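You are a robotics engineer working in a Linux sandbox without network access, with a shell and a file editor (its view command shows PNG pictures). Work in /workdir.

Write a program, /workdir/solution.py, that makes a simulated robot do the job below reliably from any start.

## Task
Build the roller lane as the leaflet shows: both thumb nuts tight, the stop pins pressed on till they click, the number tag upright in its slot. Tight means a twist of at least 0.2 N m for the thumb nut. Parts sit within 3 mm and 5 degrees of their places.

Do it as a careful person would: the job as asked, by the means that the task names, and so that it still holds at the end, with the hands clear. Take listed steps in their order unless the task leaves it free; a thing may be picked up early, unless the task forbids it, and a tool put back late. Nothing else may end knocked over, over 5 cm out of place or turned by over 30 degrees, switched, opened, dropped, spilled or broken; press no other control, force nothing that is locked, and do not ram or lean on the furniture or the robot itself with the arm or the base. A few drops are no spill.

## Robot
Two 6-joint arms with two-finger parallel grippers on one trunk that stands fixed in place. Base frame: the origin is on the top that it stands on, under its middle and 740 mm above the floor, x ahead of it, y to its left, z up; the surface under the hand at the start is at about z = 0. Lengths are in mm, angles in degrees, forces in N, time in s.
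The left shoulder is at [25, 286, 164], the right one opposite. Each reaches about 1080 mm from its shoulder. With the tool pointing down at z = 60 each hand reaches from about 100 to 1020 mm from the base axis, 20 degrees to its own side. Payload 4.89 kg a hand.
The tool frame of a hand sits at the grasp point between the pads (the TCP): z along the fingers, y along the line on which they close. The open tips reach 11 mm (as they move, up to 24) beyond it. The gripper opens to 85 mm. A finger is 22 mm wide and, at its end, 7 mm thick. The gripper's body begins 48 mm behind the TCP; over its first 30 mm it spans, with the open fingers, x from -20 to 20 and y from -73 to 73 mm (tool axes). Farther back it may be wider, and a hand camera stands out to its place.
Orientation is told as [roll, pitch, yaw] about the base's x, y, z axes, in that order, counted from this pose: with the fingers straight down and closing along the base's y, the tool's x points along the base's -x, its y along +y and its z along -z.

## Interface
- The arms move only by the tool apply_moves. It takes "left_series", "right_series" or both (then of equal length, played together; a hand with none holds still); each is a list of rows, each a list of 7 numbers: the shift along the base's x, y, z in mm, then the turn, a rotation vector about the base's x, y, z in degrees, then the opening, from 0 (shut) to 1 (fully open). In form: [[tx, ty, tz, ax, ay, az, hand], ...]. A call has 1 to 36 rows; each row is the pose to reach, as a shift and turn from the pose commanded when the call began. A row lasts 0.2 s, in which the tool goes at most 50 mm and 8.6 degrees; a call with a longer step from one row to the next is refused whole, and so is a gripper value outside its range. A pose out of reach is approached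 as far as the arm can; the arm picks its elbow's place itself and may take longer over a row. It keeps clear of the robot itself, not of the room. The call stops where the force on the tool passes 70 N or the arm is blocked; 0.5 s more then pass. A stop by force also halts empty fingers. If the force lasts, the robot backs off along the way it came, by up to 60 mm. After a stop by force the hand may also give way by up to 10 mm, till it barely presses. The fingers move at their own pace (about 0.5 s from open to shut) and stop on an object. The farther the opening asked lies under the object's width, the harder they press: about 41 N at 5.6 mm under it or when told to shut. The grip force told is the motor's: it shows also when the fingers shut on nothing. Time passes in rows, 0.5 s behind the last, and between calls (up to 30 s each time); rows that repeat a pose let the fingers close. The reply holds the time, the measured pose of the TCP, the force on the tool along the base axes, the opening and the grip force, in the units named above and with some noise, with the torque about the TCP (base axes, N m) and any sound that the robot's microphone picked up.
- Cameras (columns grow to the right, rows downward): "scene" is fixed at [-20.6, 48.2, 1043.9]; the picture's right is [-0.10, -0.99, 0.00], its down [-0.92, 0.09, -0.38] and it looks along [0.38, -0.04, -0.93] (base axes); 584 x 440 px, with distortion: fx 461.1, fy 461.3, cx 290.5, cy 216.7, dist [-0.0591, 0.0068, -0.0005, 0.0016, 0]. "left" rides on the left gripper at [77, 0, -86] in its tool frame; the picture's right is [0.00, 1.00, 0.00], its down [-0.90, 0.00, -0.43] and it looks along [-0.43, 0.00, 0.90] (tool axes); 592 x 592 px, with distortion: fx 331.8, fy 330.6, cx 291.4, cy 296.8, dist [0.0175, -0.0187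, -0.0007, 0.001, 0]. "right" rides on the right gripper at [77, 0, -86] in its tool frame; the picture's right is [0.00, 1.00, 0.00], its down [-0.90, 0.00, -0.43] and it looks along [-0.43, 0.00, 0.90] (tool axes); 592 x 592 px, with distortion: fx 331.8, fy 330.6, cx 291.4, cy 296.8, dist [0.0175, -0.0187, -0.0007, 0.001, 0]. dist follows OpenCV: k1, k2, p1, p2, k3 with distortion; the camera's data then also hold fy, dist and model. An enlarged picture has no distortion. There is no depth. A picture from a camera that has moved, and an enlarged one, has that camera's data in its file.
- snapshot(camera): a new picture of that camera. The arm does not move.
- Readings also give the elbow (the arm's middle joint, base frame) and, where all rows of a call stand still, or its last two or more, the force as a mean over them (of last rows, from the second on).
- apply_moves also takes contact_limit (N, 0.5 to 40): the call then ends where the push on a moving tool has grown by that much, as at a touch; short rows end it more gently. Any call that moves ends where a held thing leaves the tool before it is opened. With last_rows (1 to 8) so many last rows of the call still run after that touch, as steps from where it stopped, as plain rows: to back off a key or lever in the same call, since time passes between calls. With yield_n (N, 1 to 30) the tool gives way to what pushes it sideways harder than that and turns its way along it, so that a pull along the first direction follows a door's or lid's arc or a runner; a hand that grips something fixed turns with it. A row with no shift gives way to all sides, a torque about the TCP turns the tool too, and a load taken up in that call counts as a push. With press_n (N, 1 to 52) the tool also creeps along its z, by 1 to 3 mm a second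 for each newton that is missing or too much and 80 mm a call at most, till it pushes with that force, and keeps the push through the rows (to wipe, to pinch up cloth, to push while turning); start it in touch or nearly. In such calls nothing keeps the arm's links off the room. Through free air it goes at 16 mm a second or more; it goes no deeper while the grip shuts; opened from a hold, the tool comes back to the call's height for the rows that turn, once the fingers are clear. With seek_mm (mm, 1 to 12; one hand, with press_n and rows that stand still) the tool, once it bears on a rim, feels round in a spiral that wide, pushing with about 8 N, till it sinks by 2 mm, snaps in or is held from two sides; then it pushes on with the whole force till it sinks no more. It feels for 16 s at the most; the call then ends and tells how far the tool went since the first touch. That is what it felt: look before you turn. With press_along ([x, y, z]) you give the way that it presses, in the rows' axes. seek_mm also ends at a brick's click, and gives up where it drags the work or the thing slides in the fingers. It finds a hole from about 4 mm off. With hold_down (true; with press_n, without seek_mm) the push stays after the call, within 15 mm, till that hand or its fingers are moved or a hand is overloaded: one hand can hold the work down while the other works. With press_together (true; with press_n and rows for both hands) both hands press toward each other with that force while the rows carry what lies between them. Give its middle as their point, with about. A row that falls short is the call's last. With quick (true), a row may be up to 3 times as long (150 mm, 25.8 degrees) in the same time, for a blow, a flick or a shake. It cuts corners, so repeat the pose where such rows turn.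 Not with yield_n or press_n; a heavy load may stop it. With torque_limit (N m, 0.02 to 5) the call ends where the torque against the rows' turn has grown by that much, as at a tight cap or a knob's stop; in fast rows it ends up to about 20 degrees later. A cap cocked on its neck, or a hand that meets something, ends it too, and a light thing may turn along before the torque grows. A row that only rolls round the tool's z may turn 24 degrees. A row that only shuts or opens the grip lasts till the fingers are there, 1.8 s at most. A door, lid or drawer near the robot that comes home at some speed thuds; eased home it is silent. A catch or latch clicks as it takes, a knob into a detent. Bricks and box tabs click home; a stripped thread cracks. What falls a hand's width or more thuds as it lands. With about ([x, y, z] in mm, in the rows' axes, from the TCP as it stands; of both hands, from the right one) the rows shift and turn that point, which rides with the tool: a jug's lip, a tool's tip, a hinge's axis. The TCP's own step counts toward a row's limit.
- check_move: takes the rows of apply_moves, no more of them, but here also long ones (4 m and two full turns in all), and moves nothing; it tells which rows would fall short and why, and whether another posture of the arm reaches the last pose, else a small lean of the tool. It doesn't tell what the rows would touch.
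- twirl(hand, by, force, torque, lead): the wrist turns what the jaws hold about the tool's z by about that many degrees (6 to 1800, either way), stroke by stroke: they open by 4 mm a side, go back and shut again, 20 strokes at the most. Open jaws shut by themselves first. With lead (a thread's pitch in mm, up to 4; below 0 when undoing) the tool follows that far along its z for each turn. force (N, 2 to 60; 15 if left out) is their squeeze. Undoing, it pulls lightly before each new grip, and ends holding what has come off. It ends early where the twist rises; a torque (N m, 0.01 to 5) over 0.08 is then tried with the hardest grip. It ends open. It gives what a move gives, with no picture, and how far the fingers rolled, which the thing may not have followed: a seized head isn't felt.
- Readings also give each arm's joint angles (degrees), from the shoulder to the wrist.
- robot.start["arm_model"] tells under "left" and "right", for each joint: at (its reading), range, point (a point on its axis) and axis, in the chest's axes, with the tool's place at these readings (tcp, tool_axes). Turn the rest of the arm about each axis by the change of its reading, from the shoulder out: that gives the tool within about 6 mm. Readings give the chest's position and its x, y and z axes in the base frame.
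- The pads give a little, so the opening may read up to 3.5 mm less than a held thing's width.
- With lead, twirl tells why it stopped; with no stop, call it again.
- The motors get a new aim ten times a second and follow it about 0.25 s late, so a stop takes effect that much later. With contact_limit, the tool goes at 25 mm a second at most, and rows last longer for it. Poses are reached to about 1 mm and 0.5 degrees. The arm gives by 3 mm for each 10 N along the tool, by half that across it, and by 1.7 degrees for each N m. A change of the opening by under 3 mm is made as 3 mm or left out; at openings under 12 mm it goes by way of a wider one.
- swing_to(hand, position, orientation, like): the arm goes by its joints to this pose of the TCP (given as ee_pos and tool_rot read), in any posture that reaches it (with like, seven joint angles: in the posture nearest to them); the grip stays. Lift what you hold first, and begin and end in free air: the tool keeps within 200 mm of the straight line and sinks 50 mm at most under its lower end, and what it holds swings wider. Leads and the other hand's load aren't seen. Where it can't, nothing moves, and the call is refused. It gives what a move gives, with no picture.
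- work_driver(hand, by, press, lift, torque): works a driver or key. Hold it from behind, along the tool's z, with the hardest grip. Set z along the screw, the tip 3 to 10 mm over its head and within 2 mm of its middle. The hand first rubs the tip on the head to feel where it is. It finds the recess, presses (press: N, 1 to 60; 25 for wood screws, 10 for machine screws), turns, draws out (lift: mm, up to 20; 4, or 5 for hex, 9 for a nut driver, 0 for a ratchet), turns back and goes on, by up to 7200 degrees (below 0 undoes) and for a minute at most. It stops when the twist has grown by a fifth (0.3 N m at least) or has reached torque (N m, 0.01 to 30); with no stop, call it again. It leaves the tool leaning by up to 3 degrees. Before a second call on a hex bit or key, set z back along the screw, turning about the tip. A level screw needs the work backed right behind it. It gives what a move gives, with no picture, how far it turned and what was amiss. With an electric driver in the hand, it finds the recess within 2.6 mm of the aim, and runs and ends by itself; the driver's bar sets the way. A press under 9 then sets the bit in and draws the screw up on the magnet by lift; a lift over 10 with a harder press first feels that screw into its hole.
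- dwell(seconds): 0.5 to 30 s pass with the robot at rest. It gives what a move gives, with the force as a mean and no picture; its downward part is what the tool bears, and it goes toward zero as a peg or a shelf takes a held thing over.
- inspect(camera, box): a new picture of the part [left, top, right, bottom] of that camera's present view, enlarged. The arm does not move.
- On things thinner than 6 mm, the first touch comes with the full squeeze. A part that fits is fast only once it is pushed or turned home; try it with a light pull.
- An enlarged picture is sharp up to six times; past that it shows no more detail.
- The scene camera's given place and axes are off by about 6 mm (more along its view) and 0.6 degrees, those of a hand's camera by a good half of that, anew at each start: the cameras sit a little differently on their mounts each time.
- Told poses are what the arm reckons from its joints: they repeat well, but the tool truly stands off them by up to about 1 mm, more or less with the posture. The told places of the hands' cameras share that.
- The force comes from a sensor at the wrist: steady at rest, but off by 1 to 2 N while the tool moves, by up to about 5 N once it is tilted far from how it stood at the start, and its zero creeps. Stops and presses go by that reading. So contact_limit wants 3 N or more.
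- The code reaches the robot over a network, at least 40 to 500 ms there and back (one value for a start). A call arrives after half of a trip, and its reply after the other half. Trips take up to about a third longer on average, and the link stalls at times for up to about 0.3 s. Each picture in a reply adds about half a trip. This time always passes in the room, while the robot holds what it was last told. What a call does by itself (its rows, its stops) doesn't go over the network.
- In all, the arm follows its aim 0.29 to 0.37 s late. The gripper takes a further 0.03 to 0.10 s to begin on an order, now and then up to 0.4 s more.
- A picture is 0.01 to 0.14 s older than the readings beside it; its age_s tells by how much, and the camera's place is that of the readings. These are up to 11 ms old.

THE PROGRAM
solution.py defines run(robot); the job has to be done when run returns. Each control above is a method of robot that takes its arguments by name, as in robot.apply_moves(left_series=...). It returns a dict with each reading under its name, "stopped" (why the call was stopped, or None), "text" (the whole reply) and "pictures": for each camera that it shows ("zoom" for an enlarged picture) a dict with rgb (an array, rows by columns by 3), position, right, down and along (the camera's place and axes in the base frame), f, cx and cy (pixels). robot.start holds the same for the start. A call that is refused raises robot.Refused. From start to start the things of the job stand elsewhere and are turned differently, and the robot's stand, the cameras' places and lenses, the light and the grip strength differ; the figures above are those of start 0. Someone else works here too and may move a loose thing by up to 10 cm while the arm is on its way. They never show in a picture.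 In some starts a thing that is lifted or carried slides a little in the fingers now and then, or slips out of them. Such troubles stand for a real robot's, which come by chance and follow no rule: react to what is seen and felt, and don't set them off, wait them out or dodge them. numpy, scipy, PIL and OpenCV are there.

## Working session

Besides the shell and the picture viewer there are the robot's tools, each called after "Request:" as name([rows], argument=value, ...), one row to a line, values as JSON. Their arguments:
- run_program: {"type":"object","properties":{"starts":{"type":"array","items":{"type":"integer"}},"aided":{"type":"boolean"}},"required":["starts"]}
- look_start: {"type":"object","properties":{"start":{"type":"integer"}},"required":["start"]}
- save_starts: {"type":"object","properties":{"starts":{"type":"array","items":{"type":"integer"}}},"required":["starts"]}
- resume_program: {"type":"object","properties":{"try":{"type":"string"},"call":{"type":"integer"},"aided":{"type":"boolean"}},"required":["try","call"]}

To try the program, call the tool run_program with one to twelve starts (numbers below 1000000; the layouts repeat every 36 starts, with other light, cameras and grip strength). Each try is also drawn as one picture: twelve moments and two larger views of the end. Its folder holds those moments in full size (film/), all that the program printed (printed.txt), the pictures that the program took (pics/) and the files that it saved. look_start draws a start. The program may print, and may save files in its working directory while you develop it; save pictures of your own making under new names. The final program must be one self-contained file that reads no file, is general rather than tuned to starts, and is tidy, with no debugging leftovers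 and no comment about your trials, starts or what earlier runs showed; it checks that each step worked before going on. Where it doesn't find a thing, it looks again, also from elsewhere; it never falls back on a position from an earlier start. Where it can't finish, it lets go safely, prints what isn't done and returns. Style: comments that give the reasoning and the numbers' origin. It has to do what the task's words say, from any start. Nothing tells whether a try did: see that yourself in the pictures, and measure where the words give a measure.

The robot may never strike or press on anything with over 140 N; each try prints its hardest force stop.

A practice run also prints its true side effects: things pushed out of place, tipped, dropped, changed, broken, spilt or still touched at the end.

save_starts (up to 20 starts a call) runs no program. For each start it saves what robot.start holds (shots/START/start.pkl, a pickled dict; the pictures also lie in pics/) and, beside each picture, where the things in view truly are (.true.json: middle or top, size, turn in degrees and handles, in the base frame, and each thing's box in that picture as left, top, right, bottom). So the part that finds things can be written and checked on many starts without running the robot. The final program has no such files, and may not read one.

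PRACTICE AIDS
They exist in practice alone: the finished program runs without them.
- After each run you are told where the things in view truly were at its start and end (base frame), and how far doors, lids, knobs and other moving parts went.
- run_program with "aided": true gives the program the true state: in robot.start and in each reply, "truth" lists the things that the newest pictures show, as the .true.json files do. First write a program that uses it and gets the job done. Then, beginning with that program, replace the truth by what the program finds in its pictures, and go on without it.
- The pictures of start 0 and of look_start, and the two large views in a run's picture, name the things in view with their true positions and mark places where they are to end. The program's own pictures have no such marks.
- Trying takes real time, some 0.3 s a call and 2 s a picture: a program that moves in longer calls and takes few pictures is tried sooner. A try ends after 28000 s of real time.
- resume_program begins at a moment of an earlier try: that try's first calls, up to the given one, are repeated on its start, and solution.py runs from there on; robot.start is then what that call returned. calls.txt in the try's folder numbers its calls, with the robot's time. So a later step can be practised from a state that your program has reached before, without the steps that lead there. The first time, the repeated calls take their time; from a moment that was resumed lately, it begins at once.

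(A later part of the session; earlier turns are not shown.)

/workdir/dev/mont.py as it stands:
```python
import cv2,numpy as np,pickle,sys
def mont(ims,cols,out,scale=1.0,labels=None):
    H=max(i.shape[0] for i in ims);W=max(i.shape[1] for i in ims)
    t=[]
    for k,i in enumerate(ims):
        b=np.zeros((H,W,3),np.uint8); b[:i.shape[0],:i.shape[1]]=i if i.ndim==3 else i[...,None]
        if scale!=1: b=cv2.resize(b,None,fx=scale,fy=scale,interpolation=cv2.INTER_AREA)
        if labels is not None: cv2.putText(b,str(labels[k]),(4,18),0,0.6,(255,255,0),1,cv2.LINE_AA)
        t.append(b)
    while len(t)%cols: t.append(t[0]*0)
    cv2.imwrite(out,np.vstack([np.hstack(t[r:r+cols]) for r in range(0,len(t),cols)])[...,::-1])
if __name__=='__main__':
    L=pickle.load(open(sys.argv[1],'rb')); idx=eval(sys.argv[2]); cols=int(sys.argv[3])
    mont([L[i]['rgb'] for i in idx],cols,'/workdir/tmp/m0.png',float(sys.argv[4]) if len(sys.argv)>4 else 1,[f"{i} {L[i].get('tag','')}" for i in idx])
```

```bash
cd /workdir && cat src/b_parts.py src/c_view.py
```

```text
# ----------------------------------------------------------------------------------------------
# The kit, as measured in close pictures. A part's own axes: z up as it sits in the lane, the
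# fingers close along x, and y is its long side. The frame's: origin on the table midway between
# the studs, x from the deck toward the open end.
# ----------------------------------------------------------------------------------------------

NOTCHES = (-115, -69, -23, 23, 69, 115)
TRAY_SLOTS = (-105, -63, -21, 21, 63, 105)
SIDES = (-1, 1)
# The strokes of the "P4" on either face of the tag, in mm to the right of its middle and up from its foot.
NUMBER = [[(-11, 18), (-11, 32), (-4, 32), (-2, 28), (-4, 24), (-11, 24)], [(9, 18), (9, 32), (2, 22), (12, 22)]]


def trough_shape(first, last, notches, inner, floor, top):
    """A floor between two notched walls, as both the frame and the roller tray have."""
    s = Shape(7)
    ends = [first] + [x + e for x in notches for e in (-5.4, 5.4)] + [last]
    for g in SIDES:
        for a, b in zip(ends[::2], ends[1::2]):
            s.rectangle(a, b, g * inner, g * 71, top)
        s.box(first, last, g * inner, g * 71, 0, top)
        s.line((first, g * 71, 0), (last, g * 71, 0))
        s.line((last, g * 71, 0), (last, g * 71, top))
    s.rectangle(first, last, -inner, inner, floor)
    s.box(first, last, -inner, inner, 0, floor)
    return s


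def frame_shape():
    s = trough_shape(-140, 150, NOTCHES, 57, 7, 40)
    for g in SIDES:
        s.line((-205, g * 71, 0), (-140, g * 71, 0))
        for x, y, top, radius, tip in ((-92, 64, 49, 2.5, 1.3), (92, 64, 49, 2.5, 1.3),
                                       (0, 64, 66, 3, 2), (-158, 26, 56, 3, 1.8)):
            s.ring((x, g * y, top), tip, count=8)
            s.drum((x, g * y, (top + 30) / 2), top - 30, radius)
        s.line((g * 21, -29, 13), (g * 21, 29, 13))
        s.line((-194 + g * 4.5, -20, 30), (-194 + g * 4.5, 20, 30))
        s.line((-198, g * 20.75, 30), (-190, g * 20.75, 30), widest=1)  # the tag's slot has little play lengthwise
        s.box(g * 18, g * 21, -29, 29, 7, 13)
        s.line((-205, g * 71, 0), (-205, g * 71, 30))
    s.rectangle(-205, -140, -71, 71, 30)
    s.line((-205, -71, 0), (-205, 71, 0))
    s.box(-205, -140, -71, 71, 0, 30)
    return s


def reader_shape():
    s = Shape(3)
    s.box(-16.7, 16.7, -24.7, 24.7, 0.3, 13.7, edges=True)  # 34 x 50 x 14 with rounded edges
    return s


def roller_shape():
    s = Shape(4)
    s.drum((0, 0, 0), 106, 11, axis=1)
    s.drum((0, 0, 0), 110, 9, axis=1, outlines=False)
    for g in SIDES:
        s.drum((0, g * 62, 0), 14, 3, axis=1)
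        s.ring((0, g * 53, 0), 11, axis=1, count=24)
        s.ring((0, g * 55, 0), 9, axis=1, count=24)
        s.ring((0, g * 69, 0), 2.8, axis=1, count=8)
    return s


def holed_bar_shape(width, length, height, holes):
    s = Shape(length / 30)
    s.box(-width / 2, width / 2, -length / 2, length / 2, 0, height, edges=True)
    for y, radius in holes:
        s.ring((0, y, height), radius)
    return s


def tag_shape():
    s = Shape(3)
    s.box(-2, 2, -20, 20, 0.3, 35.7, edges=True)
    return s


def nut_shape():
    s = Shape(3)
    s.drum((0, 0, 2.5), 5, 6.8)
    s.drum((0, 0, 10.7), 11, 12.6)
    s.ring((0, 0, 5.2), 12.6, count=36)
    s.ring((0, 0, 16.3), 12.6, count=36)
    s.ring((0, 0, 17), 5.3)  # the brass bush
    s.ring((0, 0, 17), 3.3)
    s.ring((0, 0, 0), 6.8)
    s.ring((0, 0, 0), 3.3)
    return s


def pin_shape():
    s = Shape(2)
    s.drum((0, 0, 9.5), 19, 8)
    s.drum((0, 0, 20.5), 3, 4.5, outlines=False)
    s.ring((0, 0, 0), 8, count=24)
    s.ring((0, 0, 19), 8, count=24)
    s.ring((0, 0, 22), 4.5)
    return s


def tag_holder_shape():
    s = Shape(4)
    for g in SIDES:
        s.box(g * 4.5, g * 20, -30, 30, 0, 20, edges=True)
    return s


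FRAME, TRAY, TAG_HOLDER = frame_shape(), trough_shape(-125, 125, TRAY_SLOTS, 58, 6, 28), tag_holder_shape()


class Kind:
    """A kind of thing.

    colour, size: its look from above, at the height `level` over the table.
    tips, floor: in own axes, where the fingertips belong, and how low their corners may come.
    slack: how much wider than the thing the fingers open.
    others: second-best grips, each as (turned by, shifted along it by, raised by).
    entry: how far above its place it first meets the lane.
    falls: the other ways in which it can come to rest, as rotation vectors.
    holds: for a tray or holder, the height of the origin of what sits in it."""

    def __init__(self, name, shape, colour, size, level, tips=0, floor=0, slack=14, others=(), entry=0, falls=(),
                 holds=0):
        self.name, self.shape, self.colour, self.size, self.level = name, shape, colour, size, level
        self.tips, self.floor, self.slack, self.others, self.entry = tips, floor, slack, others, entry
        self.holds = holds
        self.round = size[0] == size[1]
        self.turns = np.arange(0, 360, 15 if self.round else 180)  # after these it is the same thing
        # Its poses on the table, the upright one first.
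        self.rests = [pose((0, 0, -shape.lowest(rot(v)[2])), rot(v)) for v in [(0, 0, 0), *falls]]

    def rest_of(self, T):
        """The way of resting that is nearest to this pose."""
        return max(self.rests, key=lambda rest: rest[2, :3] @ T[2, :3])


class Thing:
    def __init__(self, kind, at=None):
        self.kind, self.shape, self.at = kind, kind.shape, at
        self.loose = kind in (NUT, PIN)  # it has yet to be tightened or pressed on
        self.lost = False  # it isn't at `at` any more
        self.examined = False  # `at` is fresh from pictures from several sides
        self.not_at = []  # poses at which the fingers felt nothing
        self.carrier = None  # the tray, holder or frame that it sits in

    @property
    def middle(self):
        return apply(self.at, self.shape.middle)

    def covers(self, points, grow=0.0):
        """Whether points lie over the thing's footprint, grown by so much."""
        local = apply(inv(self.at), points * (1, 1, 0) + self.middle * EZ)
        return ((local > self.shape.low - grow) & (local < self.shape.high + grow)).all(-1)


ON_SIDE, ON_FLANK, ON_TOP = (90, 0, 0), (0, 90, 0), (180, 0, 0)
ON_BOSS = (42, 0, 0)  # a nut leaning on the rims of its boss and its body

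LANE = Kind("frame", FRAME, "solid", (355, 142), 20)
ROLLER_TRAY = Kind("roller tray", TRAY, "solid", (250, 142), 20, holds=23.5)
HOLDER = Kind("tag holder", TAG_HOLDER, "black", (40, 60), 12, holds=6)
# The reader is taken above the pocket's rim, and a roller with the fingers in the 20 mm gaps beside it.
READER = Kind("tag reader", reader_shape(), "orange", (34, 50), 10, tips=7, floor=7, others=[(90, 0, 0)], entry=6)
BRAKE = Kind("brake roller", roller_shape(), "black", (22, 110), 11, tips=-5.5, floor=-10, slack=7, entry=16)
ROLLER = Kind("lane roller", BRAKE.shape, "white", (22, 110), 11, tips=-5.5, floor=-10, slack=7, entry=16)
RAIL = Kind("guide rail", holed_bar_shape(14, 260, 14, ((-92, 3.3), (0, 3.7), (92, 3.3))), "blue", (14, 260), 9,
            tips=3.5, floor=3, slack=10, others=[(0, 0, 4), (0, 46, 0), (0, -46, 0), (0, 46, 4), (0, -46, 4)],
            entry=26, falls=[ON_FLANK])
NUT = Kind("thumb nut", nut_shape(), "black", (26, 26), 10, tips=5, floor=3, entry=12, falls=[ON_BOSS, ON_SIDE, ON_TOP])
BAR = Kind("stop bar", holed_bar_shape(22, 100, 12, ((-26, 3.7), (26, 3.7))), "red", (22, 100), 8,
           tips=3, floor=2.5, slack=9, others=[(0, 36, 0), (0, -36, 0)], entry=26, falls=[ON_FLANK])
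PIN = Kind("stop pin", pin_shape(), "yellow", (16, 16), 12, tips=6, floor=3, entry=14, falls=[ON_SIDE, ON_TOP])
TAG = Kind("number tag", tag_shape(), "solid", (4, 40), 20, tips=22, floor=17, entry=14, falls=[ON_FLANK])

# The leaflet's steps in order: what goes where, in the frame's axes. The brake roller takes the
# second notch from the stop end.
STEPS = ([(READER, shift(0, 0, 7)), (BRAKE, shift(NOTCHES[1], 0, 35))]
         + [(ROLLER, shift(x, 0, 35)) for x in NOTCHES if x != NOTCHES[1]]
         + [(RAIL, flat(0, g * 64, 40, 90)) for g in SIDES]
         + [(NUT, shift(0, g * 64, 54)) for g in SIDES]
         + [(BAR, shift(-158, 0, 30))]
         + [(PIN, shift(-158, g * 26, 42)) for g in SIDES]
         + [(TAG, shift(-194, 0, 16))])


def seats_in(carrier, kind):
    """The places in a frame, tray or holder that take this kind of thing."""
    if carrier is LANE:
        return [place for part, place in STEPS if part.shape is kind.shape]
    if carrier is ROLLER_TRAY and kind.shape is ROLLER.shape:
        return [shift(x, 0, carrier.holds) for x in TRAY_SLOTS]
    return [shift(0, 0, carrier.holds)] if (carrier, kind) == (HOLDER, TAG) else []


# ----------------------------------------------------------------------------------------------
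# Pictures, and fitting a shape's edges to them.
# ----------------------------------------------------------------------------------------------

EDGE = 0.12  # slope of a just usable edge, about three times that of the cameras' grain
TABLE_X = (-30, 710)  # where a thing can lie between the table's near edge and the wall


class View:
    """One picture. `told` is the camera's pose as the robot tells it, `at` the corrected one."""

    def __init__(self, picture, mount_error=np.eye(4), table=0.0, robot_parts=(), mat=None, things=()):
        self.rgb = np.ascontiguousarray(picture["rgb"])
        axes = np.array([picture["right"], picture["down"], picture["along"]], float).T
        self.told = pose(picture["position"] - table * EZ, Rotation.from_matrix(axes).as_matrix())
        self.at = self.told @ mount_error
        self.focal = np.array([picture["f"], picture.get("fy", picture["f"])], float)
        self.middle = np.array([picture["cx"], picture["cy"]], float)
        self.dist = np.array(picture.get("dist", np.zeros(5)), float)
        self.size = np.array(self.rgb.shape[1::-1])
        self.blockers = self.robot_parts = list(robot_parts)  # (shape, pose) of what may stand in front
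        self.things = things  # the kit
        self.mat = mat  # the mat's colour in this camera
        self._slopes, self._colours, self._clear = {}, None, None

    @property
    def eye(self):
        return self.at[:3, 3]

    def among_things(self, but):
        """The same picture, less what the kit's other things hide."""
        view = copy.copy(self)
        view.blockers = self.robot_parts + [(t.shape, t.at) for t in self.things if t is not but and not t.lost]
        return view

    def lens(self, q):
        """Pixels of points given in the camera's axes."""
        depth = np.maximum(q[..., 2], 1e-3)
        x, y = np.clip(q[..., 0] / depth, -1.6, 1.6), np.clip(q[..., 1] / depth, -1.6, 1.6)
        k1, k2, p1, p2, k3 = self.dist
        r = x * x + y * y
        g = 1 + r * (k1 + r * (k2 + r * k3))
        return np.stack([x * g + 2 * p1 * x * y + p2 * (r + 2 * x * x),
                         y * g + p1 * (r + 2 * y * y) + 2 * p2 * x * y], -1) * self.focal + self.middle

    def project(self, points):
        return self.lens(apply(inv(self.at), points))

    def rays(self, pixels):
        K = np.array([[self.focal[0], 0, self.middle[0]], [0, self.focal[1], self.middle[1]], [0, 0, 1]])
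        xy = cv2.undistortPoints(np.asarray(pixels, float).reshape(-1, 1, 2), K, self.dist).reshape(-1, 2)
        return np.c_[xy, np.ones(len(xy))] @ self.at[:3, :3].T

    def on_level(self, pixels, z):
        rays = self.rays(pixels)
        return self.eye + rays * ((z - self.eye[2]) / np.minimum(rays[:, 2], -1e-3))[:, None]

    def shows(self, points, border=4):
        """Which points lie in the picture with no known thing in front of them."""
        q = apply(inv(self.at), points)
        pixels = self.lens(q)
        seen = (q[:, 2] > 30) & (pixels > border).all(1) & (pixels < self.size - 1 - border).all(1)
        seen[seen] = ~self.behind(self.blockers, points[seen])
        return seen

    def behind(self, solids, points):
        hidden = np.zeros(len(points), bool)
        for shape, T in solids:
            back = inv(T)
            hidden[~hidden] = shape.hides(apply(back, points[~hidden]), apply(back, self.eye), 0.5)
        return hidden

    def slopes(self, blur):
        """Colour slopes along the columns and rows. The root evens out dark and bright edges."""
        if blur not in self._slopes:
            self._slopes.clear()  # they are large, and quick to make again
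            soft = cv2.GaussianBlur(np.sqrt(self.rgb.astype(np.float32)), (0, 0), blur)
            scale = blur / 8  # a step then gives the same slope at any blur
            self._slopes[blur] = (cv2.Sobel(soft, -1, 1, 0, scale=scale), cv2.Sobel(soft, -1, 0, 1, scale=scale))
        return self._slopes[blur]

    def edge_strength(self, pixels, normals, blur):
        """How strong an edge across the normals is at these pixels (rows by columns by 2)."""
        at = pixels.astype(np.float32)
        gx, gy = (cv2.remap(g, at[..., 0], at[..., 1], cv2.INTER_LINEAR) for g in self.slopes(blur))
        nx, ny = normals[..., :1], normals[..., 1:]
        return np.maximum(norm(gx * nx + gy * ny) - norm(gx * ny - gy * nx), 0)

    def own_edges(self, shape, T):
        """The shape's edge points that face the camera (own axes), their pixels and the edges' normals there."""
        eye = apply(inv(T), self.eye)
        points, tangents = shape.edges(eye)
        keep = ~shape.hides(points, eye, -0.2) & (norm(np.cross(tangents, unit(eye - points))) > 0.25)  # not end on
        points, tangents = points[keep], tangents[keep]
        pixels = self.project(apply(T, points))
        along = unit(self.project(apply(T, points + 0.1 * tangents)) - pixels)
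        return points, pixels, along[:, ::-1] * (1, -1)

    def visible_edges(self, shape, T):
        """Those of them that nothing else hides."""
        edges = self.own_edges(shape, T)
        keep = self.shows(apply(T, edges[0]))
        return [values[keep] for values in edges]

    def match(self, shape, T, reach):
        """For each visible edge point, the best edge in the picture within reach (mm) across it."""
        points, pixels, normals = self.visible_edges(shape, T)
        if len(points) == 0:
            return points, pixels, normals, np.zeros(0), np.ones(0)
        per_mm = self.focal[0] / apply(inv(self.at) @ T, points)[:, 2]
        span = np.maximum(reach * per_mm, 1.5)
        steps = np.arange(-np.ceil(span.max()) - 1, np.ceil(span.max()) + 2)
        blur = 1.0 if span.mean() < 10 else 1.6
        strength = self.edge_strength(pixels[:, None] + steps[:, None] * normals[:, None], normals[:, None], blur)
        left, mid, right = strength[:, :-2], strength[:, 1:-1], strength[:, 2:]
        off = np.abs(steps[1:-1]) / span[:, None]
        merit = np.where((mid >= left) & (mid > right) & (off <= 1), mid / (mid + EDGE) * (1 - 0.6 * off), 0)
        rows, best = np.arange(len(points)), merit.argmax(1)
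        a, b, c = left[rows, best], mid[rows, best], right[rows, best]
        peak = steps[1:-1][best] + np.clip(0.5 * (a - c) / np.minimum(a - 2 * b + c, -1e-6), -0.5, 0.5)
        weight = np.where(merit[rows, best] > 0, b * b / (b * b + EDGE * EDGE), 0)
        return points, pixels + peak[:, None] * normals, normals, weight, per_mm

    def misses(self, match, T):
        """How far (mm) the matched edges lie from those of the shape at pose T."""
        points, pixels, normals, _, per_mm = match
        return ((self.project(apply(T, points)) - pixels) * normals).sum(1) / per_mm

    def colour(self, name):
        """How well each pixel fits this colour of the kit, from 0 to 1.

        Logarithms less those of the mat cancel the light and the camera's cast. In `green` the mat
        then lies at 0, greys near -0.14, blue at -0.33, red at -0.45 and yellow at 0.3; in `red`
        greys lie at 0.3, orange at 0.7 and red at 1.1."""
        if self._colours is None:
            r, g, b = cv2.split(log_colours(self.rgb) - self.mat)
            green, red = g - 0.3 * r - 0.7 * b, r - g
            mat = ramp(abs(green - 0.01), 0.11, 0.07) * ramp(red, 0.24, 0.16) * ramp(abs(g + 0.2), 0.6, 0.5)
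            grey = (1 - mat) * ramp(green, 0.1, 0.05) * ramp(red, 0.6, 0.5)
            colours = {
                "mat": mat, "solid": 1 - mat, "light": g,
                "black": grey * ramp(g, -0.05, -0.25) * ramp(b, 0.1, -0.1),
                "white": grey * ramp(g, -0.05, 0.2) * ramp(green, -0.32, -0.26),
                "yellow": ramp(green, 0.07, 0.15) * ramp(red, 0.05, 0.15),
                "orange": ramp(red, 0.42, 0.55) * ramp(green, -0.34, -0.26) * ramp(green, 0.14, 0.06),
                "red": ramp(red, 0.5, 0.7) * ramp(green, -0.2, -0.3),
                "blue": ramp(green, -0.2, -0.27) * ramp(red, 0.5, 0.35) * ramp(b, -0.3, -0.1)}
            self._colours = {key: image.astype(np.float16) for key, image in colours.items()}
        return self._colours[name].astype(np.float32)

    def lookup(self, colours, points):
        """These colours' shares at points (rows by columns by 3), and whether the robot lets them be seen."""
        if self._clear is None:
            pixels = np.stack(np.meshgrid(*(np.arange(2.0, n, 4) for n in self.size)), -1)
            clear = ~self.behind(self.robot_parts, self.on_level(pixels.reshape(-1, 2), 0)).reshape(pixels.shape[:2])
            self._clear = cv2.resize(cv2.erode(clear.astype(np.float32), None), tuple(self.size))
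        at = self.project(points).astype(np.float32)
        seen = cv2.remap(self._clear, at, None, cv2.INTER_LINEAR)
        return np.array([cv2.remap(self.colour(c), at, None, cv2.INTER_LINEAR) * seen for c in colours] + [seen])


def ramp(x, zero, one):
    return np.clip((x - zero) / (one - zero), 0, 1)


def log_colours(rgb):
    return np.log(cv2.GaussianBlur(rgb.astype(np.float32), (0, 0), 0.8) + 5)


def mat_colour(views):
    """The mat is the greenest third of what these overviews show above the fingers."""
    pixels = np.vstack([log_colours(v.rgb)[:v.size[1] // 2:4, ::4].reshape(-1, 3) for v in views])
    green = pixels @ (-0.3, 1, -0.7)
    return np.median(pixels[green > np.percentile(green, 70)], 0)


def share(views, colour, shape, T):
    """The share of this colour where the pictures show the core of a shape."""
    points = apply(T, shape.core)
    pixels = [view.project(points[view.shows(points)]).round().astype(int) for view in views]
    found = np.concatenate([view.colour(colour)[p[:, 1], p[:, 0]] for view, p in zip(views, pixels)])
    return found.sum() / max(len(found), 10)


def ends_agree(views, T):
    """Whether a standing pin shows its dark bore just if this pose has it on its head. Its edges fit
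    about as well either way up."""
    inverted, votes = T[2, 2] < 0, 0
    top = apply(T, np.array([(0, 0, 0), (6, 0, 0), (0, 6, 0), (-6, 0, 0), (0, -6, 0)]) + 22 * EZ * (not inverted))
    for view in views:
        if view.shows(top).all():
            centre, *rim = view.lookup(("light",), top[None])[0, 0]
            dark = centre < np.median(rim) - 0.35  # the bore's logarithm is 0.85 less, the head's 0.1 more
            votes += 1 if dark == inverted else -1
    return votes >= 0


def coloured(views, kind, T):
    """Whether the colour is right, where it tells anything: a holder shows its contents, and a
    standing tag's faces take on the colour of the mat."""
    if kind is PIN and abs(T[2, 2]) > 0.9 and not ends_agree(views, T):
        return False
    return kind.holds or kind is TAG or share(views, kind.colour, kind.shape, T) > 0.4


def contrast(views, colour, shape, T):
    """How much more of this colour the pictures show within a shape's outline than just around it."""
    found = []
    for view in views:
        if view.shows(apply(T, shape.core)).mean() > 0.3:
            outline = cv2.convexHull(view.project(apply(T, shape.points)).round().astype(np.int32))
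            inside = cv2.fillConvexPoly(np.zeros(view.rgb.shape[:2], np.uint8), outline, 1)
            around = cv2.dilate(inside, None, iterations=8) - cv2.dilate(inside, None, iterations=2)
            image = view.colour(colour)
            found.append(cv2.mean(image, inside)[0] - cv2.mean(image, around)[0])
    return sum(found) / max(len(found), 2)


def search(views, shape, T, spans, steps, about=None):
    """The pose, on a grid of small motions from T, at which the shape's edges are strongest.

    The motions count in the axes, and turn round the origin, of the pose `about`, else of T."""
    about = T if about is None else about
    grid = np.array(list(itertools.product(*(np.arange(-s, s + 1e-6, d) for s, d in zip(spans, steps)))))
    turns = Rotation.from_rotvec(np.radians(grid[:, 3:])).as_matrix()
    score, count = np.zeros(len(grid)), 1
    for view in views:
        points, _, normals = view.visible_edges(shape, T)
        every = len(points) // 200 + 1
        points, normals = apply(inv(about) @ T, points[::every]), normals[::every]
        if len(points):
            moved = apply(about, np.einsum("nij,kj->nki", turns, points) + grid[:, None, :3])
            blur = np.clip(round(0.6 * max(steps[:3]) * view.focal[0] / norm(view.eye - T[:3, 3])), 1, 4)
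            strength = view.edge_strength(view.project(moved), normals[None], blur)
            score += (strength / (strength + 2 * EDGE)).sum(1)
            count += len(points)
    # Of two poses that fit about as well, the nearer one wins.
    score *= (1 - 0.1 * (np.abs(grid) / np.maximum(spans, 1e-6)).max(1)) / count
    return about @ nudge(grid[score.argmax()]) @ inv(about) @ T, score.max()


def settle(misses, weights, guess, spread, scale):
    """Robust least squares for values that are expected within their spread of zero."""
    spread = np.array(spread, float)
    for _ in range(3):
        miss = misses(guess)
        slopes = np.array([(misses(guess + 0.01 * e) - miss) / 0.01 if s else 0 * miss
                           for e, s in zip(np.eye(len(guess)), spread)]).T * spread
        # Edge errors come in runs, so all points together count as 20 that are good to 0.25 mm.
        w = weights / (1 + (miss / scale) ** 2) * 20 / 0.25 ** 2 / max(weights.sum(), 20)
        normal = slopes.T @ (w[:, None] * slopes) + np.eye(len(guess))
        guess = guess - spread * np.linalg.solve(normal, slopes.T @ (w * miss) + guess / np.maximum(spread, 1e-9))
    return guess


def fit(views, shape, T, spread, reaches=(1.5, 1, 0.7), about=None):
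    """The pose near T that puts the shape's edges on those in the pictures, and the share that fit."""
    about = T if about is None else about
    local, six = inv(about) @ T, np.zeros(6)
    for reach in reaches:
        matches = [view.match(shape, about @ nudge(six) @ local, reach) for view in views]
        weights = np.concatenate([m[3] for m in matches])

        def misses(six):
            return np.concatenate([view.misses(m, about @ nudge(six) @ local) for view, m in zip(views, matches)])

        if len(weights) < 12:
            return T, 0.0
        six = settle(misses, weights, six, spread, reach / 3)
    allowed = np.maximum(0.5, 0.8 / np.concatenate([m[4] for m in matches]))
    return about @ nudge(six) @ local, float(np.mean(weights * (np.abs(misses(six)) < allowed)))


def spot(views, colour, size, level, near, radius, taken):
    """Patches of this colour and size, seen from above: (score, x, y, yaw), the best first.

    A patch scores by its colour inside, times the mat in a band around it. The places of the
    things that are taken count as unseen."""
    cell = max(2.0, round(np.sqrt(min(size)) / 2))
    half = np.array(size) / 2
    reach = norm(half) + 18
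    xs = np.arange(max(near[0] - radius, TABLE_X[0]) - reach, min(near[0] + radius, TABLE_X[1]) + reach, cell)
    ys = np.arange(near[1] - radius - reach, near[1] + radius + reach, cell)
    points = np.stack(np.meshgrid(xs, ys, [level], indexing="ij"), -1)[:, :, 0]
    maps = sum(view.lookup((colour, "mat"), points) for view in views)
    for thing in taken:
        maps[:, thing.covers(points, 4)] = 0
    inner, outer, seen = maps / np.maximum(maps[2], 1)
    steps = np.arange(-round(reach / cell), round(reach / cell) + 1) * cell
    offsets = np.stack(np.meshgrid(steps, steps, indexing="ij"), -1)
    best, best_yaw = np.zeros(seen.shape), np.zeros(seen.shape)
    for yaw in [0] if size[0] == size[1] else np.arange(0, 180, min(10, 900 / max(size))):
        local = offsets @ rot((0, 0, yaw))[:2, :2]
        out = norm(local) - half[0] if size[0] == size[1] else (np.abs(local) - half).max(-1)
        score = 1.0
        for image, zone, most in ((inner, out < 0, 0.9), (outer, (out > 4) & (out < 14), 0.7)):
            kernel = zone.astype(np.float32) / zone.sum()
            # What no view shows counts neither way, as long as most is seen.
            score = score * cv2.filter2D(image, -1, kernel) / np.maximum(cv2.filter2D(seen, -1, kernel), most)
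        best_yaw[score > best] = yaw
        best = np.maximum(best, score)
    best[norm(points[..., :2] - near[:2]) > radius] = 0
    best[(xs < TABLE_X[0]) | (xs > TABLE_X[1])] = 0
    while best.max() > 0.1:
        i, j = np.unravel_index(best.argmax(), best.shape)
        yield best[i, j], xs[i], ys[j], best_yaw[i, j]
        # Patches this near are the same one, as views disagree by up to 20 mm.
        local = (points[..., :2] - (xs[i], ys[j])) @ rot((0, 0, best_yaw[i, j]))[:2, :2]
        best[(np.abs(local) < np.maximum(1.5 * half, 24)).all(-1)] = 0
```

```bash
cd /workdir && cat dev/nt.sh && ls runs | tail -8 && ls runs/057_start171 && grep -n -i "tag" runs/057_start171/notes.txt | head -60; cat dev/t53.py; cat dev/t52.py
```

```text
#!/bin/sh
# nt.sh run pattern [before] [after]
grep -v "locate_frame\|STOP.*sank" runs/$1/notes.txt | sed "s/, 'stopped in row 3 (right hand): /  /; s/, 'stopped in row 3 (left hand): /  /; s/; the commanded pose.*//; s/the \(right\|left\) tool went since the first touch//" | grep -B${3:-3} -A${4:-3} "$2" | cut -c1-210
056_start167
056_start168
057_start169
057_start170
057_start171
057_start172
057_start173
057_start174
calls.txt
film
film.png
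log.pkl
notes.txt
pics
printed.txt
solution.py
3:  [33 107s] choose ===== tag reader left cost 4.7 tilt 30  
4:  [35 116s] locate #12 tag reader [0.34, 0.9, 0.9] 
183:  [400 1060s] choose ===== number tag right cost 1.81 tilt 0  
184:  [402 1065s] locate #59 tag holder [0.55, 0.64, 0.64] 
185:  [402 1065s] locate #59 number tag [0.95, 0.95, 0.95] 
192:  [425 1115s] EXAM #64 number tag q 1.14 [227.3 -95.3  33.5] [-0.08  0.03  1.  ] cpu 26
193:  [425 1115s] choose ===== number tag right cost 2.24 tilt 5  
194:  [427 1143s] locate #65 number tag [0.76, 0.76, 0.76] 
203:  [451 1191s] EXAM #70 number tag q 1.14 [227.  -95.4  33.4] [-0.08  0.01  1.  ] cpu 25
204:  [451 1191s] choose ===== number tag right cost 2.25 tilt 5  
205:  [453 1218s] locate #71 number tag [0.76, 0.75, 0.75] 
212:  [476 1264s] EXAM #76 number tag q 1.09 [227.2 -95.4  33.3] [-0.08  0.03  1.  ] cpu 26
213:  [476 1264s] choose ===== number tag right cost 2.42 tilt 5  
214:  [478 1292s] locate #77 number tag [0.74, 0.74, 0.74] 
223:  [502 1342s] EXAM #82 number tag q 1.07 [227.2 -96.3  32.9] [-0.1  0.   1. ] cpu 28
224:  [502 1342s] choose ===== number tag right cost 2.52 tilt 5  
225:  [504 1372s] locate #83 number tag [0.7, 0.7, 0.7] 
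230:  [519 1404s] EXAM #86 number tag q 0.25 [ 237.1 -104.3   47.2] [-0.13  0.07 -0.99] cpu 27
231:  [547 1505s] EXAM #96 number tag q 0 cpu 22
232:  [558 1561s] EXAM #99 number tag q 0.16 [356.6 698.    7.3] [-1.   -0.02 -0.05] cpu 25
233:  [565 1599s] EXAM #102 number tag q 0.24 [356.8 698.4   8. ] [-0.99  0.06 -0.13] cpu 25
234:  [572 1640s] EXAM #105 number tag q 0.16 [ 235.7 -124.6   14.8] [ 0.16 -0.05 -0.99] cpu 29
235:  [579 1684s] EXAM #108 number tag q 0.11 [221.  131.1  64.8] [0.01 1.   0.05] cpu 29
236:  [587 1735s] EXAM #111 number tag q 0 cpu 27
237:  [615 1842s] EXAM #121 number tag q 0.21 [133.5 189.7  10.6] [ 0.08  0.99 -0.06] cpu 22
238:  [622 1880s] EXAM #124 number tag q 0.04 [255.1 227.5  62.8] [-0.99  0.1   0.01] cpu 25
239:  [629 1921s] EXAM #127 number tag q 0.56 [205.5  99.1  33.8] [-0.83  0.51  0.21] cpu 25
240:  [636 1961s] EXAM #130 number tag q 0.18 [227.2 -93.6  33.7] [ 0. -0.  1.] cpu 33
241:  [643 2008s] EXAM #133 number tag q 0 cpu 31
242:  [651 2058s] EXAM #136 number tag q 0.06 [ 235.4 -140.2   33.7] [-0.9   0.42  0.05] cpu 26
243:  [695 2207s] choose TROUBLE no grip reaches both the number tag and its place
exec(open('/workdir/dev/lib.py').read())
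run='051_start148'; i=63
L=load_log(run); J=job_of(run,i,L); e=L[i]['exam']; thing=J.things[e['thing']]
views=[jview(J,L[k]).among_things(but=thing) for k in range(i-e['n']+1,i+1)]
_r=Finder.right_way_up
def r(self,views,thing,T,q):
    R,q2=_r(self,views,thing,T,q)
    print(apply(R,thing.shape.middle).round(1),R[2,:3].round(2),'q %.2f'%q2,'contrast %.2f'%contrast(views,thing.kind.colour,thing.shape,R))
    return R,q2
Finder.right_way_up=r
print(J.best_pose(views,thing,e['place']))
import sys
exec(open('/workdir/dev/lib.py').read())
import pickle
L=pickle.load(open('runs/051_start148/log.pkl','rb'))
print(L[63].keys()); print(L[63]['exam'])
T=L[63]['exam']['T']; c=apply(T,PIN.shape.middle)
tiles=[]
for i in (60,61,62,63,67,68,69,74):
    p=L[i]; rgb=cv2.imdecode(p['rgb'],1)
    pins=[a for n,a,_ in p['things'] if n=='stop pin']
    tgt=c if i<68 else {68:np.array([400,-120,8.]),69:np.array([400,-40,11.]),74:np.array([400,-40,11.])}[i]
    if i==60: tgt=np.array([452,30,11.])
    d=tgt-np.array(p['position']); x=d@p['right']/(d@p['along'])*p['f']+p['cx']; y=d@p['down']/(d@p['along'])*p['f']+p['cy']
    print(i,p['tag'],x,y,np.round(p['position']))
    M=np.array([[5,0,175-5*x],[0,5,175-5*y]])
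    tiles.append(cv2.warpAffine(rgb,M,(350,350),flags=cv2.INTER_CUBIC))
from PIL import Image
Image.fromarray(np.vstack([np.hstack(tiles[:4]),np.hstack(tiles[4:])])).save('tmp/pin.png')
```

```bash
cd /workdir && sed -n 183,231p runs/057_start171/notes.txt | cut -c1-200; cat dev/lib.py; grep -h "EXAM.*number tag" runs/05[0-7]*/notes.txt | cut -c1-100 | head -80
```

```text
  [400 1060s] choose ===== number tag right cost 1.81 tilt 0  
  [402 1065s] locate #59 tag holder [0.55, 0.64, 0.64] 
  [402 1065s] locate #59 number tag [0.95, 0.95, 0.95] 
  [406 1077s] lower proud -0.29 off [-0.06  0.05] deg 0.1 
  [409 1081s] pick opening 4.1 grip 35.4
  [411 1084s] locate_frame [0.68, 0.68] [214.39  99.18  -0.27] 94.07
  [414 1093s] lower proud 0.36 off [ 0.3  -0.26] deg 0.11 touch 1N
  [418 1098s] locate_frame [0.68, 0.68] [214.42  99.23  -0.39] 94.1
  [418 1098s] put #61 [(0.68, array([-194.,   -0.,  -16., -180.])), (0.68, array([-194.,   -0.,  -16., -180.]))]
  [425 1115s] EXAM #64 number tag q 1.14 [227.3 -95.3  33.5] [-0.08  0.03  1.  ] cpu 26
  [425 1115s] choose ===== number tag right cost 2.24 tilt 5  
  [427 1143s] locate #65 number tag [0.76, 0.76, 0.76] 
  [431 1153s] lower proud -0.12 off [-0.59  0.64] deg 0.36 
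  [434 1158s] pick opening 4.1 grip 34.6
  [436 1159s] locate_frame [0.7, 0.7] [214.17  99.27  -0.32] 94.08
  [439 1166s] lower proud 12.88 off [-0.44 -0.07] deg 0.18 touch 1N
   STOP call 440 stopped in row 3 (right hand): it sank and bears again, or is held from two sides; the com [227.0, -94.7, 60.7]
   SEEK call 440 ['the right tool went since the first touch: [-0.2, -0.4, -12.3]', 'stopped in row 3 (right hand): it sank and bears again, or is held from two sides; the commanded pose is now the me
  [444 1174s] locate_frame [0.7, 0.7] [214.27  99.25  -0.27] 94.07
  [444 1174s] put #67 [(0.7, array([-194.,    0.,  -16., -180.])), (0.7, array([-194.,   -0.,  -16., -180.]))]
  [451 1191s] EXAM #70 number tag q 1.14 [227.  -95.4  33.4] [-0.08  0.01  1.  ] cpu 25
  [451 1191s] choose ===== number tag right cost 2.25 tilt 5  
  [453 1218s] locate #71 number tag [0.76, 0.75, 0.75] 
  [457 1228s] lower proud 0.39 off [0.21 0.12] deg 0.31 
  [460 1232s] pick opening 4.1 grip 34.8
  [462 1234s] locate_frame [0.7, 0.7] [214.26  99.07  -0.33] 94.08
  [465 1242s] lower proud 0.0 off [ 0.09 -0.06] deg 0.23 touch 1N
  [469 1247s] locate_frame [0.69, 0.69] [214.34  99.16  -0.19] 94.09
  [469 1247s] put #73 [(0.69, array([-194.,    0.,  -16.,  180.])), (0.69, array([-194.,    0.,  -16.,  180.]))]
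  [476 1264s] EXAM #76 number tag q 1.09 [227.2 -95.4  33.3] [-0.08  0.03  1.  ] cpu 26
  [476 1264s] choose ===== number tag right cost 2.42 tilt 5  
  [478 1292s] locate #77 number tag [0.74, 0.74, 0.74] 
  [482 1302s] lower proud -0.22 off [0.19 0.17] deg 0.24 
  [485 1306s] pick opening 4.1 grip 34.7
  [487 1307s] locate_frame [0.7, 0.7] [214.3   99.17  -0.33] 94.11
  [490 1315s] lower proud 13.01 off [0.06 0.55] deg 0.18 touch 1N
   STOP call 491 stopped in row 3 (right hand): it sank and bears again, or is held from two sides; the com [227.1, -95.5, 60.9]
   SEEK call 491 ['the right tool went since the first touch: [-1.2, -1.5, -12.9]', 'stopped in row 3 (right hand): it sank and bears again, or is held from two sides; the commanded pose is now the me
  [495 1325s] locate_frame [0.71, 0.71] [214.34  99.03  -0.31] 94.08
  [495 1325s] put #79 [(0.71, array([-194.,   -0.,  -16., -180.])), (0.71, array([-194.,   -0.,  -16., -180.]))]
  [502 1342s] EXAM #82 number tag q 1.07 [227.2 -96.3  32.9] [-0.1  0.   1. ] cpu 28
  [502 1342s] choose ===== number tag right cost 2.52 tilt 5  
  [504 1372s] locate #83 number tag [0.7, 0.7, 0.7] 
  [508 1382s] lower proud -0.44 off [0.47 0.21] deg 0.3 
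  [511 1387s] pick opening 4.1 grip 34.8
   STOP call 512 stopped in row 2 (right hand): the held thing left the tool; the commanded pose is now the [228.8, -93.5, 139.2]
  [512 1388s] put TROUBLE it slipped out of the fingers
  [519 1404s] EXAM #86 number tag q 0.25 [ 237.1 -104.3   47.2] [-0.13  0.07 -0.99] cpu 27
  [547 1505s] EXAM #96 number tag q 0 cpu 22
import pickle,sys,time,glob,json,os
for f in sorted(glob.glob('/workdir/src/[a-y]_*.py')): exec(compile(open(f).read(),f,'exec'))
sys.path.insert(0,'/workdir/dev')
from mont import mont
class Fake:
    def __init__(s,n): s.start=pickle.load(open(f'/workdir/shots/{n}/start.pkl','rb'))
def truth_of(s):
    """all true things of a layout, merged from the saved shots and aided surveys"""
    out=[]
    def add(ts):
        for t in ts:
            if not any(o['name']==t['name'] and norm(np.array(o['centre'])-t['centre'])<6 for o in out): out.append(t)
    for f in glob.glob(f'/workdir/shots/{s%36}/pics/*.true.json'): add(json.load(open(f))['things'])
    for f in glob.glob(f'/workdir/runs/01[2-3]_start{s}/log.pkl'):
        for p in pickle.load(open(f,'rb')): add(p['truth'] or [])
    return out
def survey_views(s,run='012'):
    rb=Fake(s%36); L,R=Arm(rb,'left'),Arm(rb,'right')
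    log=pickle.load(open(f'/workdir/runs/{run}_start{s}/log.pkl','rb')); V=[]
    for p in log:
        rods=POST+L.links(p['q'][0])[1]+R.links(p['q'][1])[1]
        v=View(p,robot_parts=[(hand_shape(p['opening']),p['tool'])]+[rod_shape(*r) for r in rods]); v.hand=p['hand']; V.append(v)
    for h in('left','right'):
        m=mat_colour([v for v in V if v.hand==h])
        for v in V:
            if v.hand==h: v.mat=m
    return V
def paint(v):
    v.colour('mat'); c={k:v.colour(k) for k in v._colours}; v.lookup(('mat',),np.zeros((1,1,3)))
    pal={'mat':(0,120,0),'black':(60,0,60),'white':(255,255,255),'yellow':(255,255,0),'orange':(255,140,0),'red':(255,0,0),'blue':(0,0,255)}
    im=sum(c[k][...,None]*np.array(p) for k,p in pal.items())+np.clip(1-sum(c[k] for k in pal),0,1)[...,None]*128
    return np.where(v._clear[...,None]>.5,np.clip(im,0,255),v.rgb).astype(np.uint8)
def true_room(s):
    rb=Fake(s%36); room=Room([Arm(rb,'left'),Arm(rb,'right')]); T=truth_of(s)
    K={k.name:k for k in (READER,BRAKE,ROLLER,RAIL,NUT,BAR,PIN,TAG)}
    h=np.zeros(GRID.shape[:2]); room.wall=730
    for t in T:
        c=t['centre']; n=t['name']
        if n=='lane frame': room.frame=Thing(LANE,flat(c[0],c[1],0,t['yaw'])@shift(27.5)); room.things.append(room.frame)
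        elif n=='leaflet':
            l=apply(inv(flat(c[0],c[1],0,t['yaw']+90)),GRID); h=np.where((abs(l[...,1])<215)&(l[...,0]>-101),np.minimum(280,(l[...,0]+101)*2.14),0); room.wall=c[0]+125
        elif n in K:
            k=K[n]; z={BRAKE:23.5,ROLLER:23.5,TAG:6}.get(k,0)
            room.things.append(Thing(k,flat(c[0],c[1],z,t['yaw']+(90 if k in(RAIL,TAG) else 0))))
            if k is TAG: room.things.append(Thing(HOLDER,flat(c[0],c[1],0,t['yaw']+90)))
    rs=[t for t in room.things if t.kind in(BRAKE,ROLLER)]
    if len(rs)==6: room.things.append(Thing(ROLLER_TRAY,flat(*np.mean([t.at[:2,3] for t in rs],0),0,yaw_of(rs[0].at))))
    room.set_heights(h); room.table=(GRID[...,0]>-60)&(GRID[...,0]<room.wall)&(abs(GRID[...,1])<620)
    for a in room.arms: a.parked=np.r_[-165,FOLDED,0]
    return room
KINDS={k.name:k for k in (LANE,ROLLER_TRAY,HOLDER,READER,BRAKE,ROLLER,RAIL,NUT,BAR,PIN,TAG)}
def _six(T): return np.r_[T[:3,3],rotvec(T)]
np.set_printoptions(precision=2,suppress=True,linewidth=200)
def load_log(run):
    L=pickle.load(open(f'/workdir/runs/{run}/log.pkl','rb'))
    for p in L: p['rgb']=cv2.imdecode(p['rgb'],1)
    return L
_A=[Arm(Fake(0),'left'),Arm(Fake(0),'right')]
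ASSEMBLY=[FRAME]
for _k,_p in STEPS: ASSEMBLY.append(ASSEMBLY[-1].joined(_k.shape,_p))
def things_of(p):
    T=[Thing(KINDS[n],A.copy()) for n,A,_ in p['things']]
    for k in p['lost']: T[k].lost=True
    T=[t for t,(_,_,pl) in zip(T,p['things']) if not pl]
    if T: T[0].shape=ASSEMBLY[18-len(T)]
    return T
def view_of(p,without=(),mount=None):
    rods=POST+_A[0].links(p['q'][0])[1]+_A[1].links(p['q'][1])[1]
    v=View(p,p['mount'] if mount is None else mount,p.get('table0',0.0),[(hand_shape(p['opening']),p['tool'])]+[(OVERHANG,pose(a.base)) for a in _A]+[rod_shape(*r) for r in rods],p['mat'])
    v.things=things_of(p)
    return v
def job_of(run,i,L=None):
    """a Job in the state of picture i of a run"""
    L=L or load_log(run); s=int(run.split('start')[1]); J=Job(Fake(s%36)); V=[]
    first=list(itertools.takewhile(lambda p:p['tag']=='overviews',L))
    for p in first:
        v=view_of(p); v.hand=p['hand']; v.things=J.things; V.append(v)
    for a in J.arms:
        a.mat=mat_colour([v for v in V if v.hand==a.name])
        for v in V:
            if v.hand==a.name: v.mat=a.mat
    J.things[:]=[Thing(KINDS[n],T) for n,T,_ in L[len(first)]['things']]
    J.room.map_out(V); J.first=V; set_state(J,L[i]); return J
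def set_state(J,p):
    J.things[:]=things_of(p)
    J.frame=next(t for t in J.things if t.kind is LANE)
    for a,q in zip(J.arms,p['q']):
        a.q=q; a.at=a.aim=a.links(q)[0][0]; a.thing=None
        if a.name==p['hand']: J.arm=a; a.at=a.aim=p['tool']; a.opening=a.asked=p['opening']; a.mount_error=p['mount']; a.table=p['table0']
def jview(J,p):
    v=view_of(p); v.things=J.things; v.log=p; return v
def pic_views(run,J):
    """overviews from a run's pics folder"""
    V=[]
    for f in sorted(glob.glob(f'/workdir/runs/{run}/pics/*.json')):
        if '/000_' in f: continue
        p=json.load(open(f)); p['rgb']=cv2.imread(f[:-4]+'png')[...,::-1]; p['position']=np.array(p['position'])
        a=J.arms['right' in os.path.basename(f)]; o=J.arms[a is J.arms[0]]
        tool=View(p).told@inv(a.camera); q=a.joints(tool)[0]
        bl=[(hand_shape(0),tool)]+[(OVERHANG,pose(x.base)) for x in J.arms]+[rod_shape(*r) for r in POST+a.links(q)[1]+o.links(o.parked)[1]]
        v=View(p,robot_parts=bl,things=J.things); v.hand=a.name; V.append(v)
    for a in J.arms:
        a.mat=mat_colour([v for v in V[:7] if v.hand==a.name])
        for v in V:
            if v.hand==a.name: v.mat=a.mat
    return V
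  [430 1018s] EXAM #66 number tag q 1.21 [ 300.1 -154.5   33.5] [ 0.02 -0.01  1.  ] cpu 16
  [417 1046s] EXAM #59 number tag q 1.1 [232.6 146.4  33.3] [0.01 0.   1.  ] cpu 19
  [458 1269s] EXAM #71 number tag q 1.33 [202.5 168.   34.3] [-0.    0.01  1.  ] cpu 19
  [420 1090s] EXAM #63 number tag q 1.26 [303.1 163.3  33.5] [-0.    0.04  1.  ] cpu 18
  [412 958s] EXAM #59 number tag q 1.24 [294.4 128.3  33.6] [-0.  0.  1.] cpu 19
  [422 1023s] EXAM #64 number tag q 1.27 [219.  268.2  34.4] [-0.    0.01  1.  ] cpu 21
  [444 1121s] EXAM #59 number tag q 1.25 [244.8 102.9  33.7] [-0.  0.  1.] cpu 22
  [579 1630s] EXAM #85 number tag q 1.18 [ 319.  -289.2   33.3] [ 0. -0.  1.] cpu 18
  [407 1112s] EXAM #59 number tag q 1.14 [268.1 148.3  33.3] [0.01 0.01 1.  ] cpu 23
  [416 976s] EXAM #64 number tag q 1.08 [325.1 260.7  34.2] [0. 0. 1.] cpu 18
  [578 1307s] EXAM #64 number tag q 1.21 [266.2 245.2  33.2] [0. 0. 1.] cpu 20
  [400 1160s] EXAM #59 number tag q 1.07 [ 209.5 -167.3   33.9] [-0. -0.  1.] cpu 20
  [424 1063s] EXAM #63 number tag q 1.3 [312.8 206.4  33.5] [-0.  0.  1.] cpu 19
  [489 1227s] EXAM #77 number tag q 1.26 [153.8 154.6  33.8] [-0.   -0.01  1.  ] cpu 20
  [405 994s] EXAM #59 number tag q 1.21 [292.3  96.   33.5] [-0.01 -0.    1.  ] cpu 22
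  [439 1090s] EXAM #64 number tag q 1.13 [156.4 112.   33.8] [-0.01  0.    1.  ] cpu 22
  [480 1202s] EXAM #70 number tag q 1.33 [200.1 154.2  34.2] [0.01 0.02 1.  ] cpu 20
  [402 1004s] EXAM #59 number tag q 1.24 [299.1 267.8  34.1] [-0.    0.01  1.  ] cpu 19
  [489 1137s] EXAM #59 number tag q 1.18 [173.8 158.4  33.6] [-0.01 -0.02  1.  ] cpu 24
  [413 1017s] EXAM #59 number tag q 1.18 [250.  100.   33.1] [-0.  0.  1.] cpu 26
  [422 1029s] EXAM #63 number tag q 1.09 [269.2  89.9  33.9] [ 0.01 -0.    1.  ] cpu 23
  [513 1424s] EXAM #93 number tag q 1.17 [305.8 147.2  34. ] [-0.  0.  1.] cpu 25
  [408 1062s] EXAM #59 number tag q 1.22 [307.2 150.6  33.4] [0.02 0.02 1.  ] cpu 24
  [439 1021s] EXAM #64 number tag q 1.17 [176.6 -65.7  34.3] [-0.   -0.01  1.  ] cpu 20
  [423 1028s] EXAM #64 number tag q 1.24 [248.9 151.7  33.3] [-0. -0.  1.] cpu 29
  [542 1276s] EXAM #68 number tag q 1.21 [250.  204.5  33.6] [-0.  0.  1.] cpu 27
  [425 1115s] EXAM #64 number tag q 1.14 [227.3 -95.3  33.5] [-0.08  0.03  1.  ] cpu 26
  [451 1191s] EXAM #70 number tag q 1.14 [227.  -95.4  33.4] [-0.08  0.01  1.  ] cpu 25
  [476 1264s] EXAM #76 number tag q 1.09 [227.2 -95.4  33.3] [-0.08  0.03  1.  ] cpu 26
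  [502 1342s] EXAM #82 number tag q 1.07 [227.2 -96.3  32.9] [-0.1  0.   1. ] cpu 28
  [519 1404s] EXAM #86 number tag q 0.25 [ 237.1 -104.3   47.2] [-0.13  0.07 -0.99] cpu 27
  [547 1505s] EXAM #96 number tag q 0 cpu 22
  [558 1561s] EXAM #99 number tag q 0.16 [356.6 698.    7.3] [-1.   -0.02 -0.05] cpu 25
  [565 1599s] EXAM #102 number tag q 0.24 [356.8 698.4   8. ] [-0.99  0.06 -0.13] cpu 25
  [572 1640s] EXAM #105 number tag q 0.16 [ 235.7 -124.6   14.8] [ 0.16 -0.05 -0.99] cpu 29
  [579 1684s] EXAM #108 number tag q 0.11 [221.  131.1  64.8] [0.01 1.   0.05] cpu 29
  [587 1735s] EXAM #111 number tag q 0 cpu 27
  [615 1842s] EXAM #121 number tag q 0.21 [133.5 189.7  10.6] [ 0.08  0.99 -0.06] cpu 22
  [622 1880s] EXAM #124 number tag q 0.04 [255.1 227.5  62.8] [-0.99  0.1   0.01] cpu 25
  [629 1921s] EXAM #127 number tag q 0.56 [205.5  99.1  33.8] [-0.83  0.51  0.21] cpu 25
  [636 1961s] EXAM #130 number tag q 0.18 [227.2 -93.6  33.7] [ 0. -0.  1.] cpu 33
  [643 2008s] EXAM #133 number tag q 0 cpu 31
  [651 2058s] EXAM #136 number tag q 0.06 [ 235.4 -140.2   33.7] [-0.9   0.42  0.05] cpu 26
  [562 1239s] EXAM #68 number tag q 1.08 [ 299.9 -155.4   33.5] [0.01 0.05 1.  ] cpu 24
  [404 1058s] EXAM #59 number tag q 1.19 [232.4 145.2  34.3] [0.   0.01 1.  ] cpu 26
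  [447 1220s] EXAM #64 number tag q 1.3 [205.2 166.8  34.2] [-0.    0.01  1.  ] cpu 21
```

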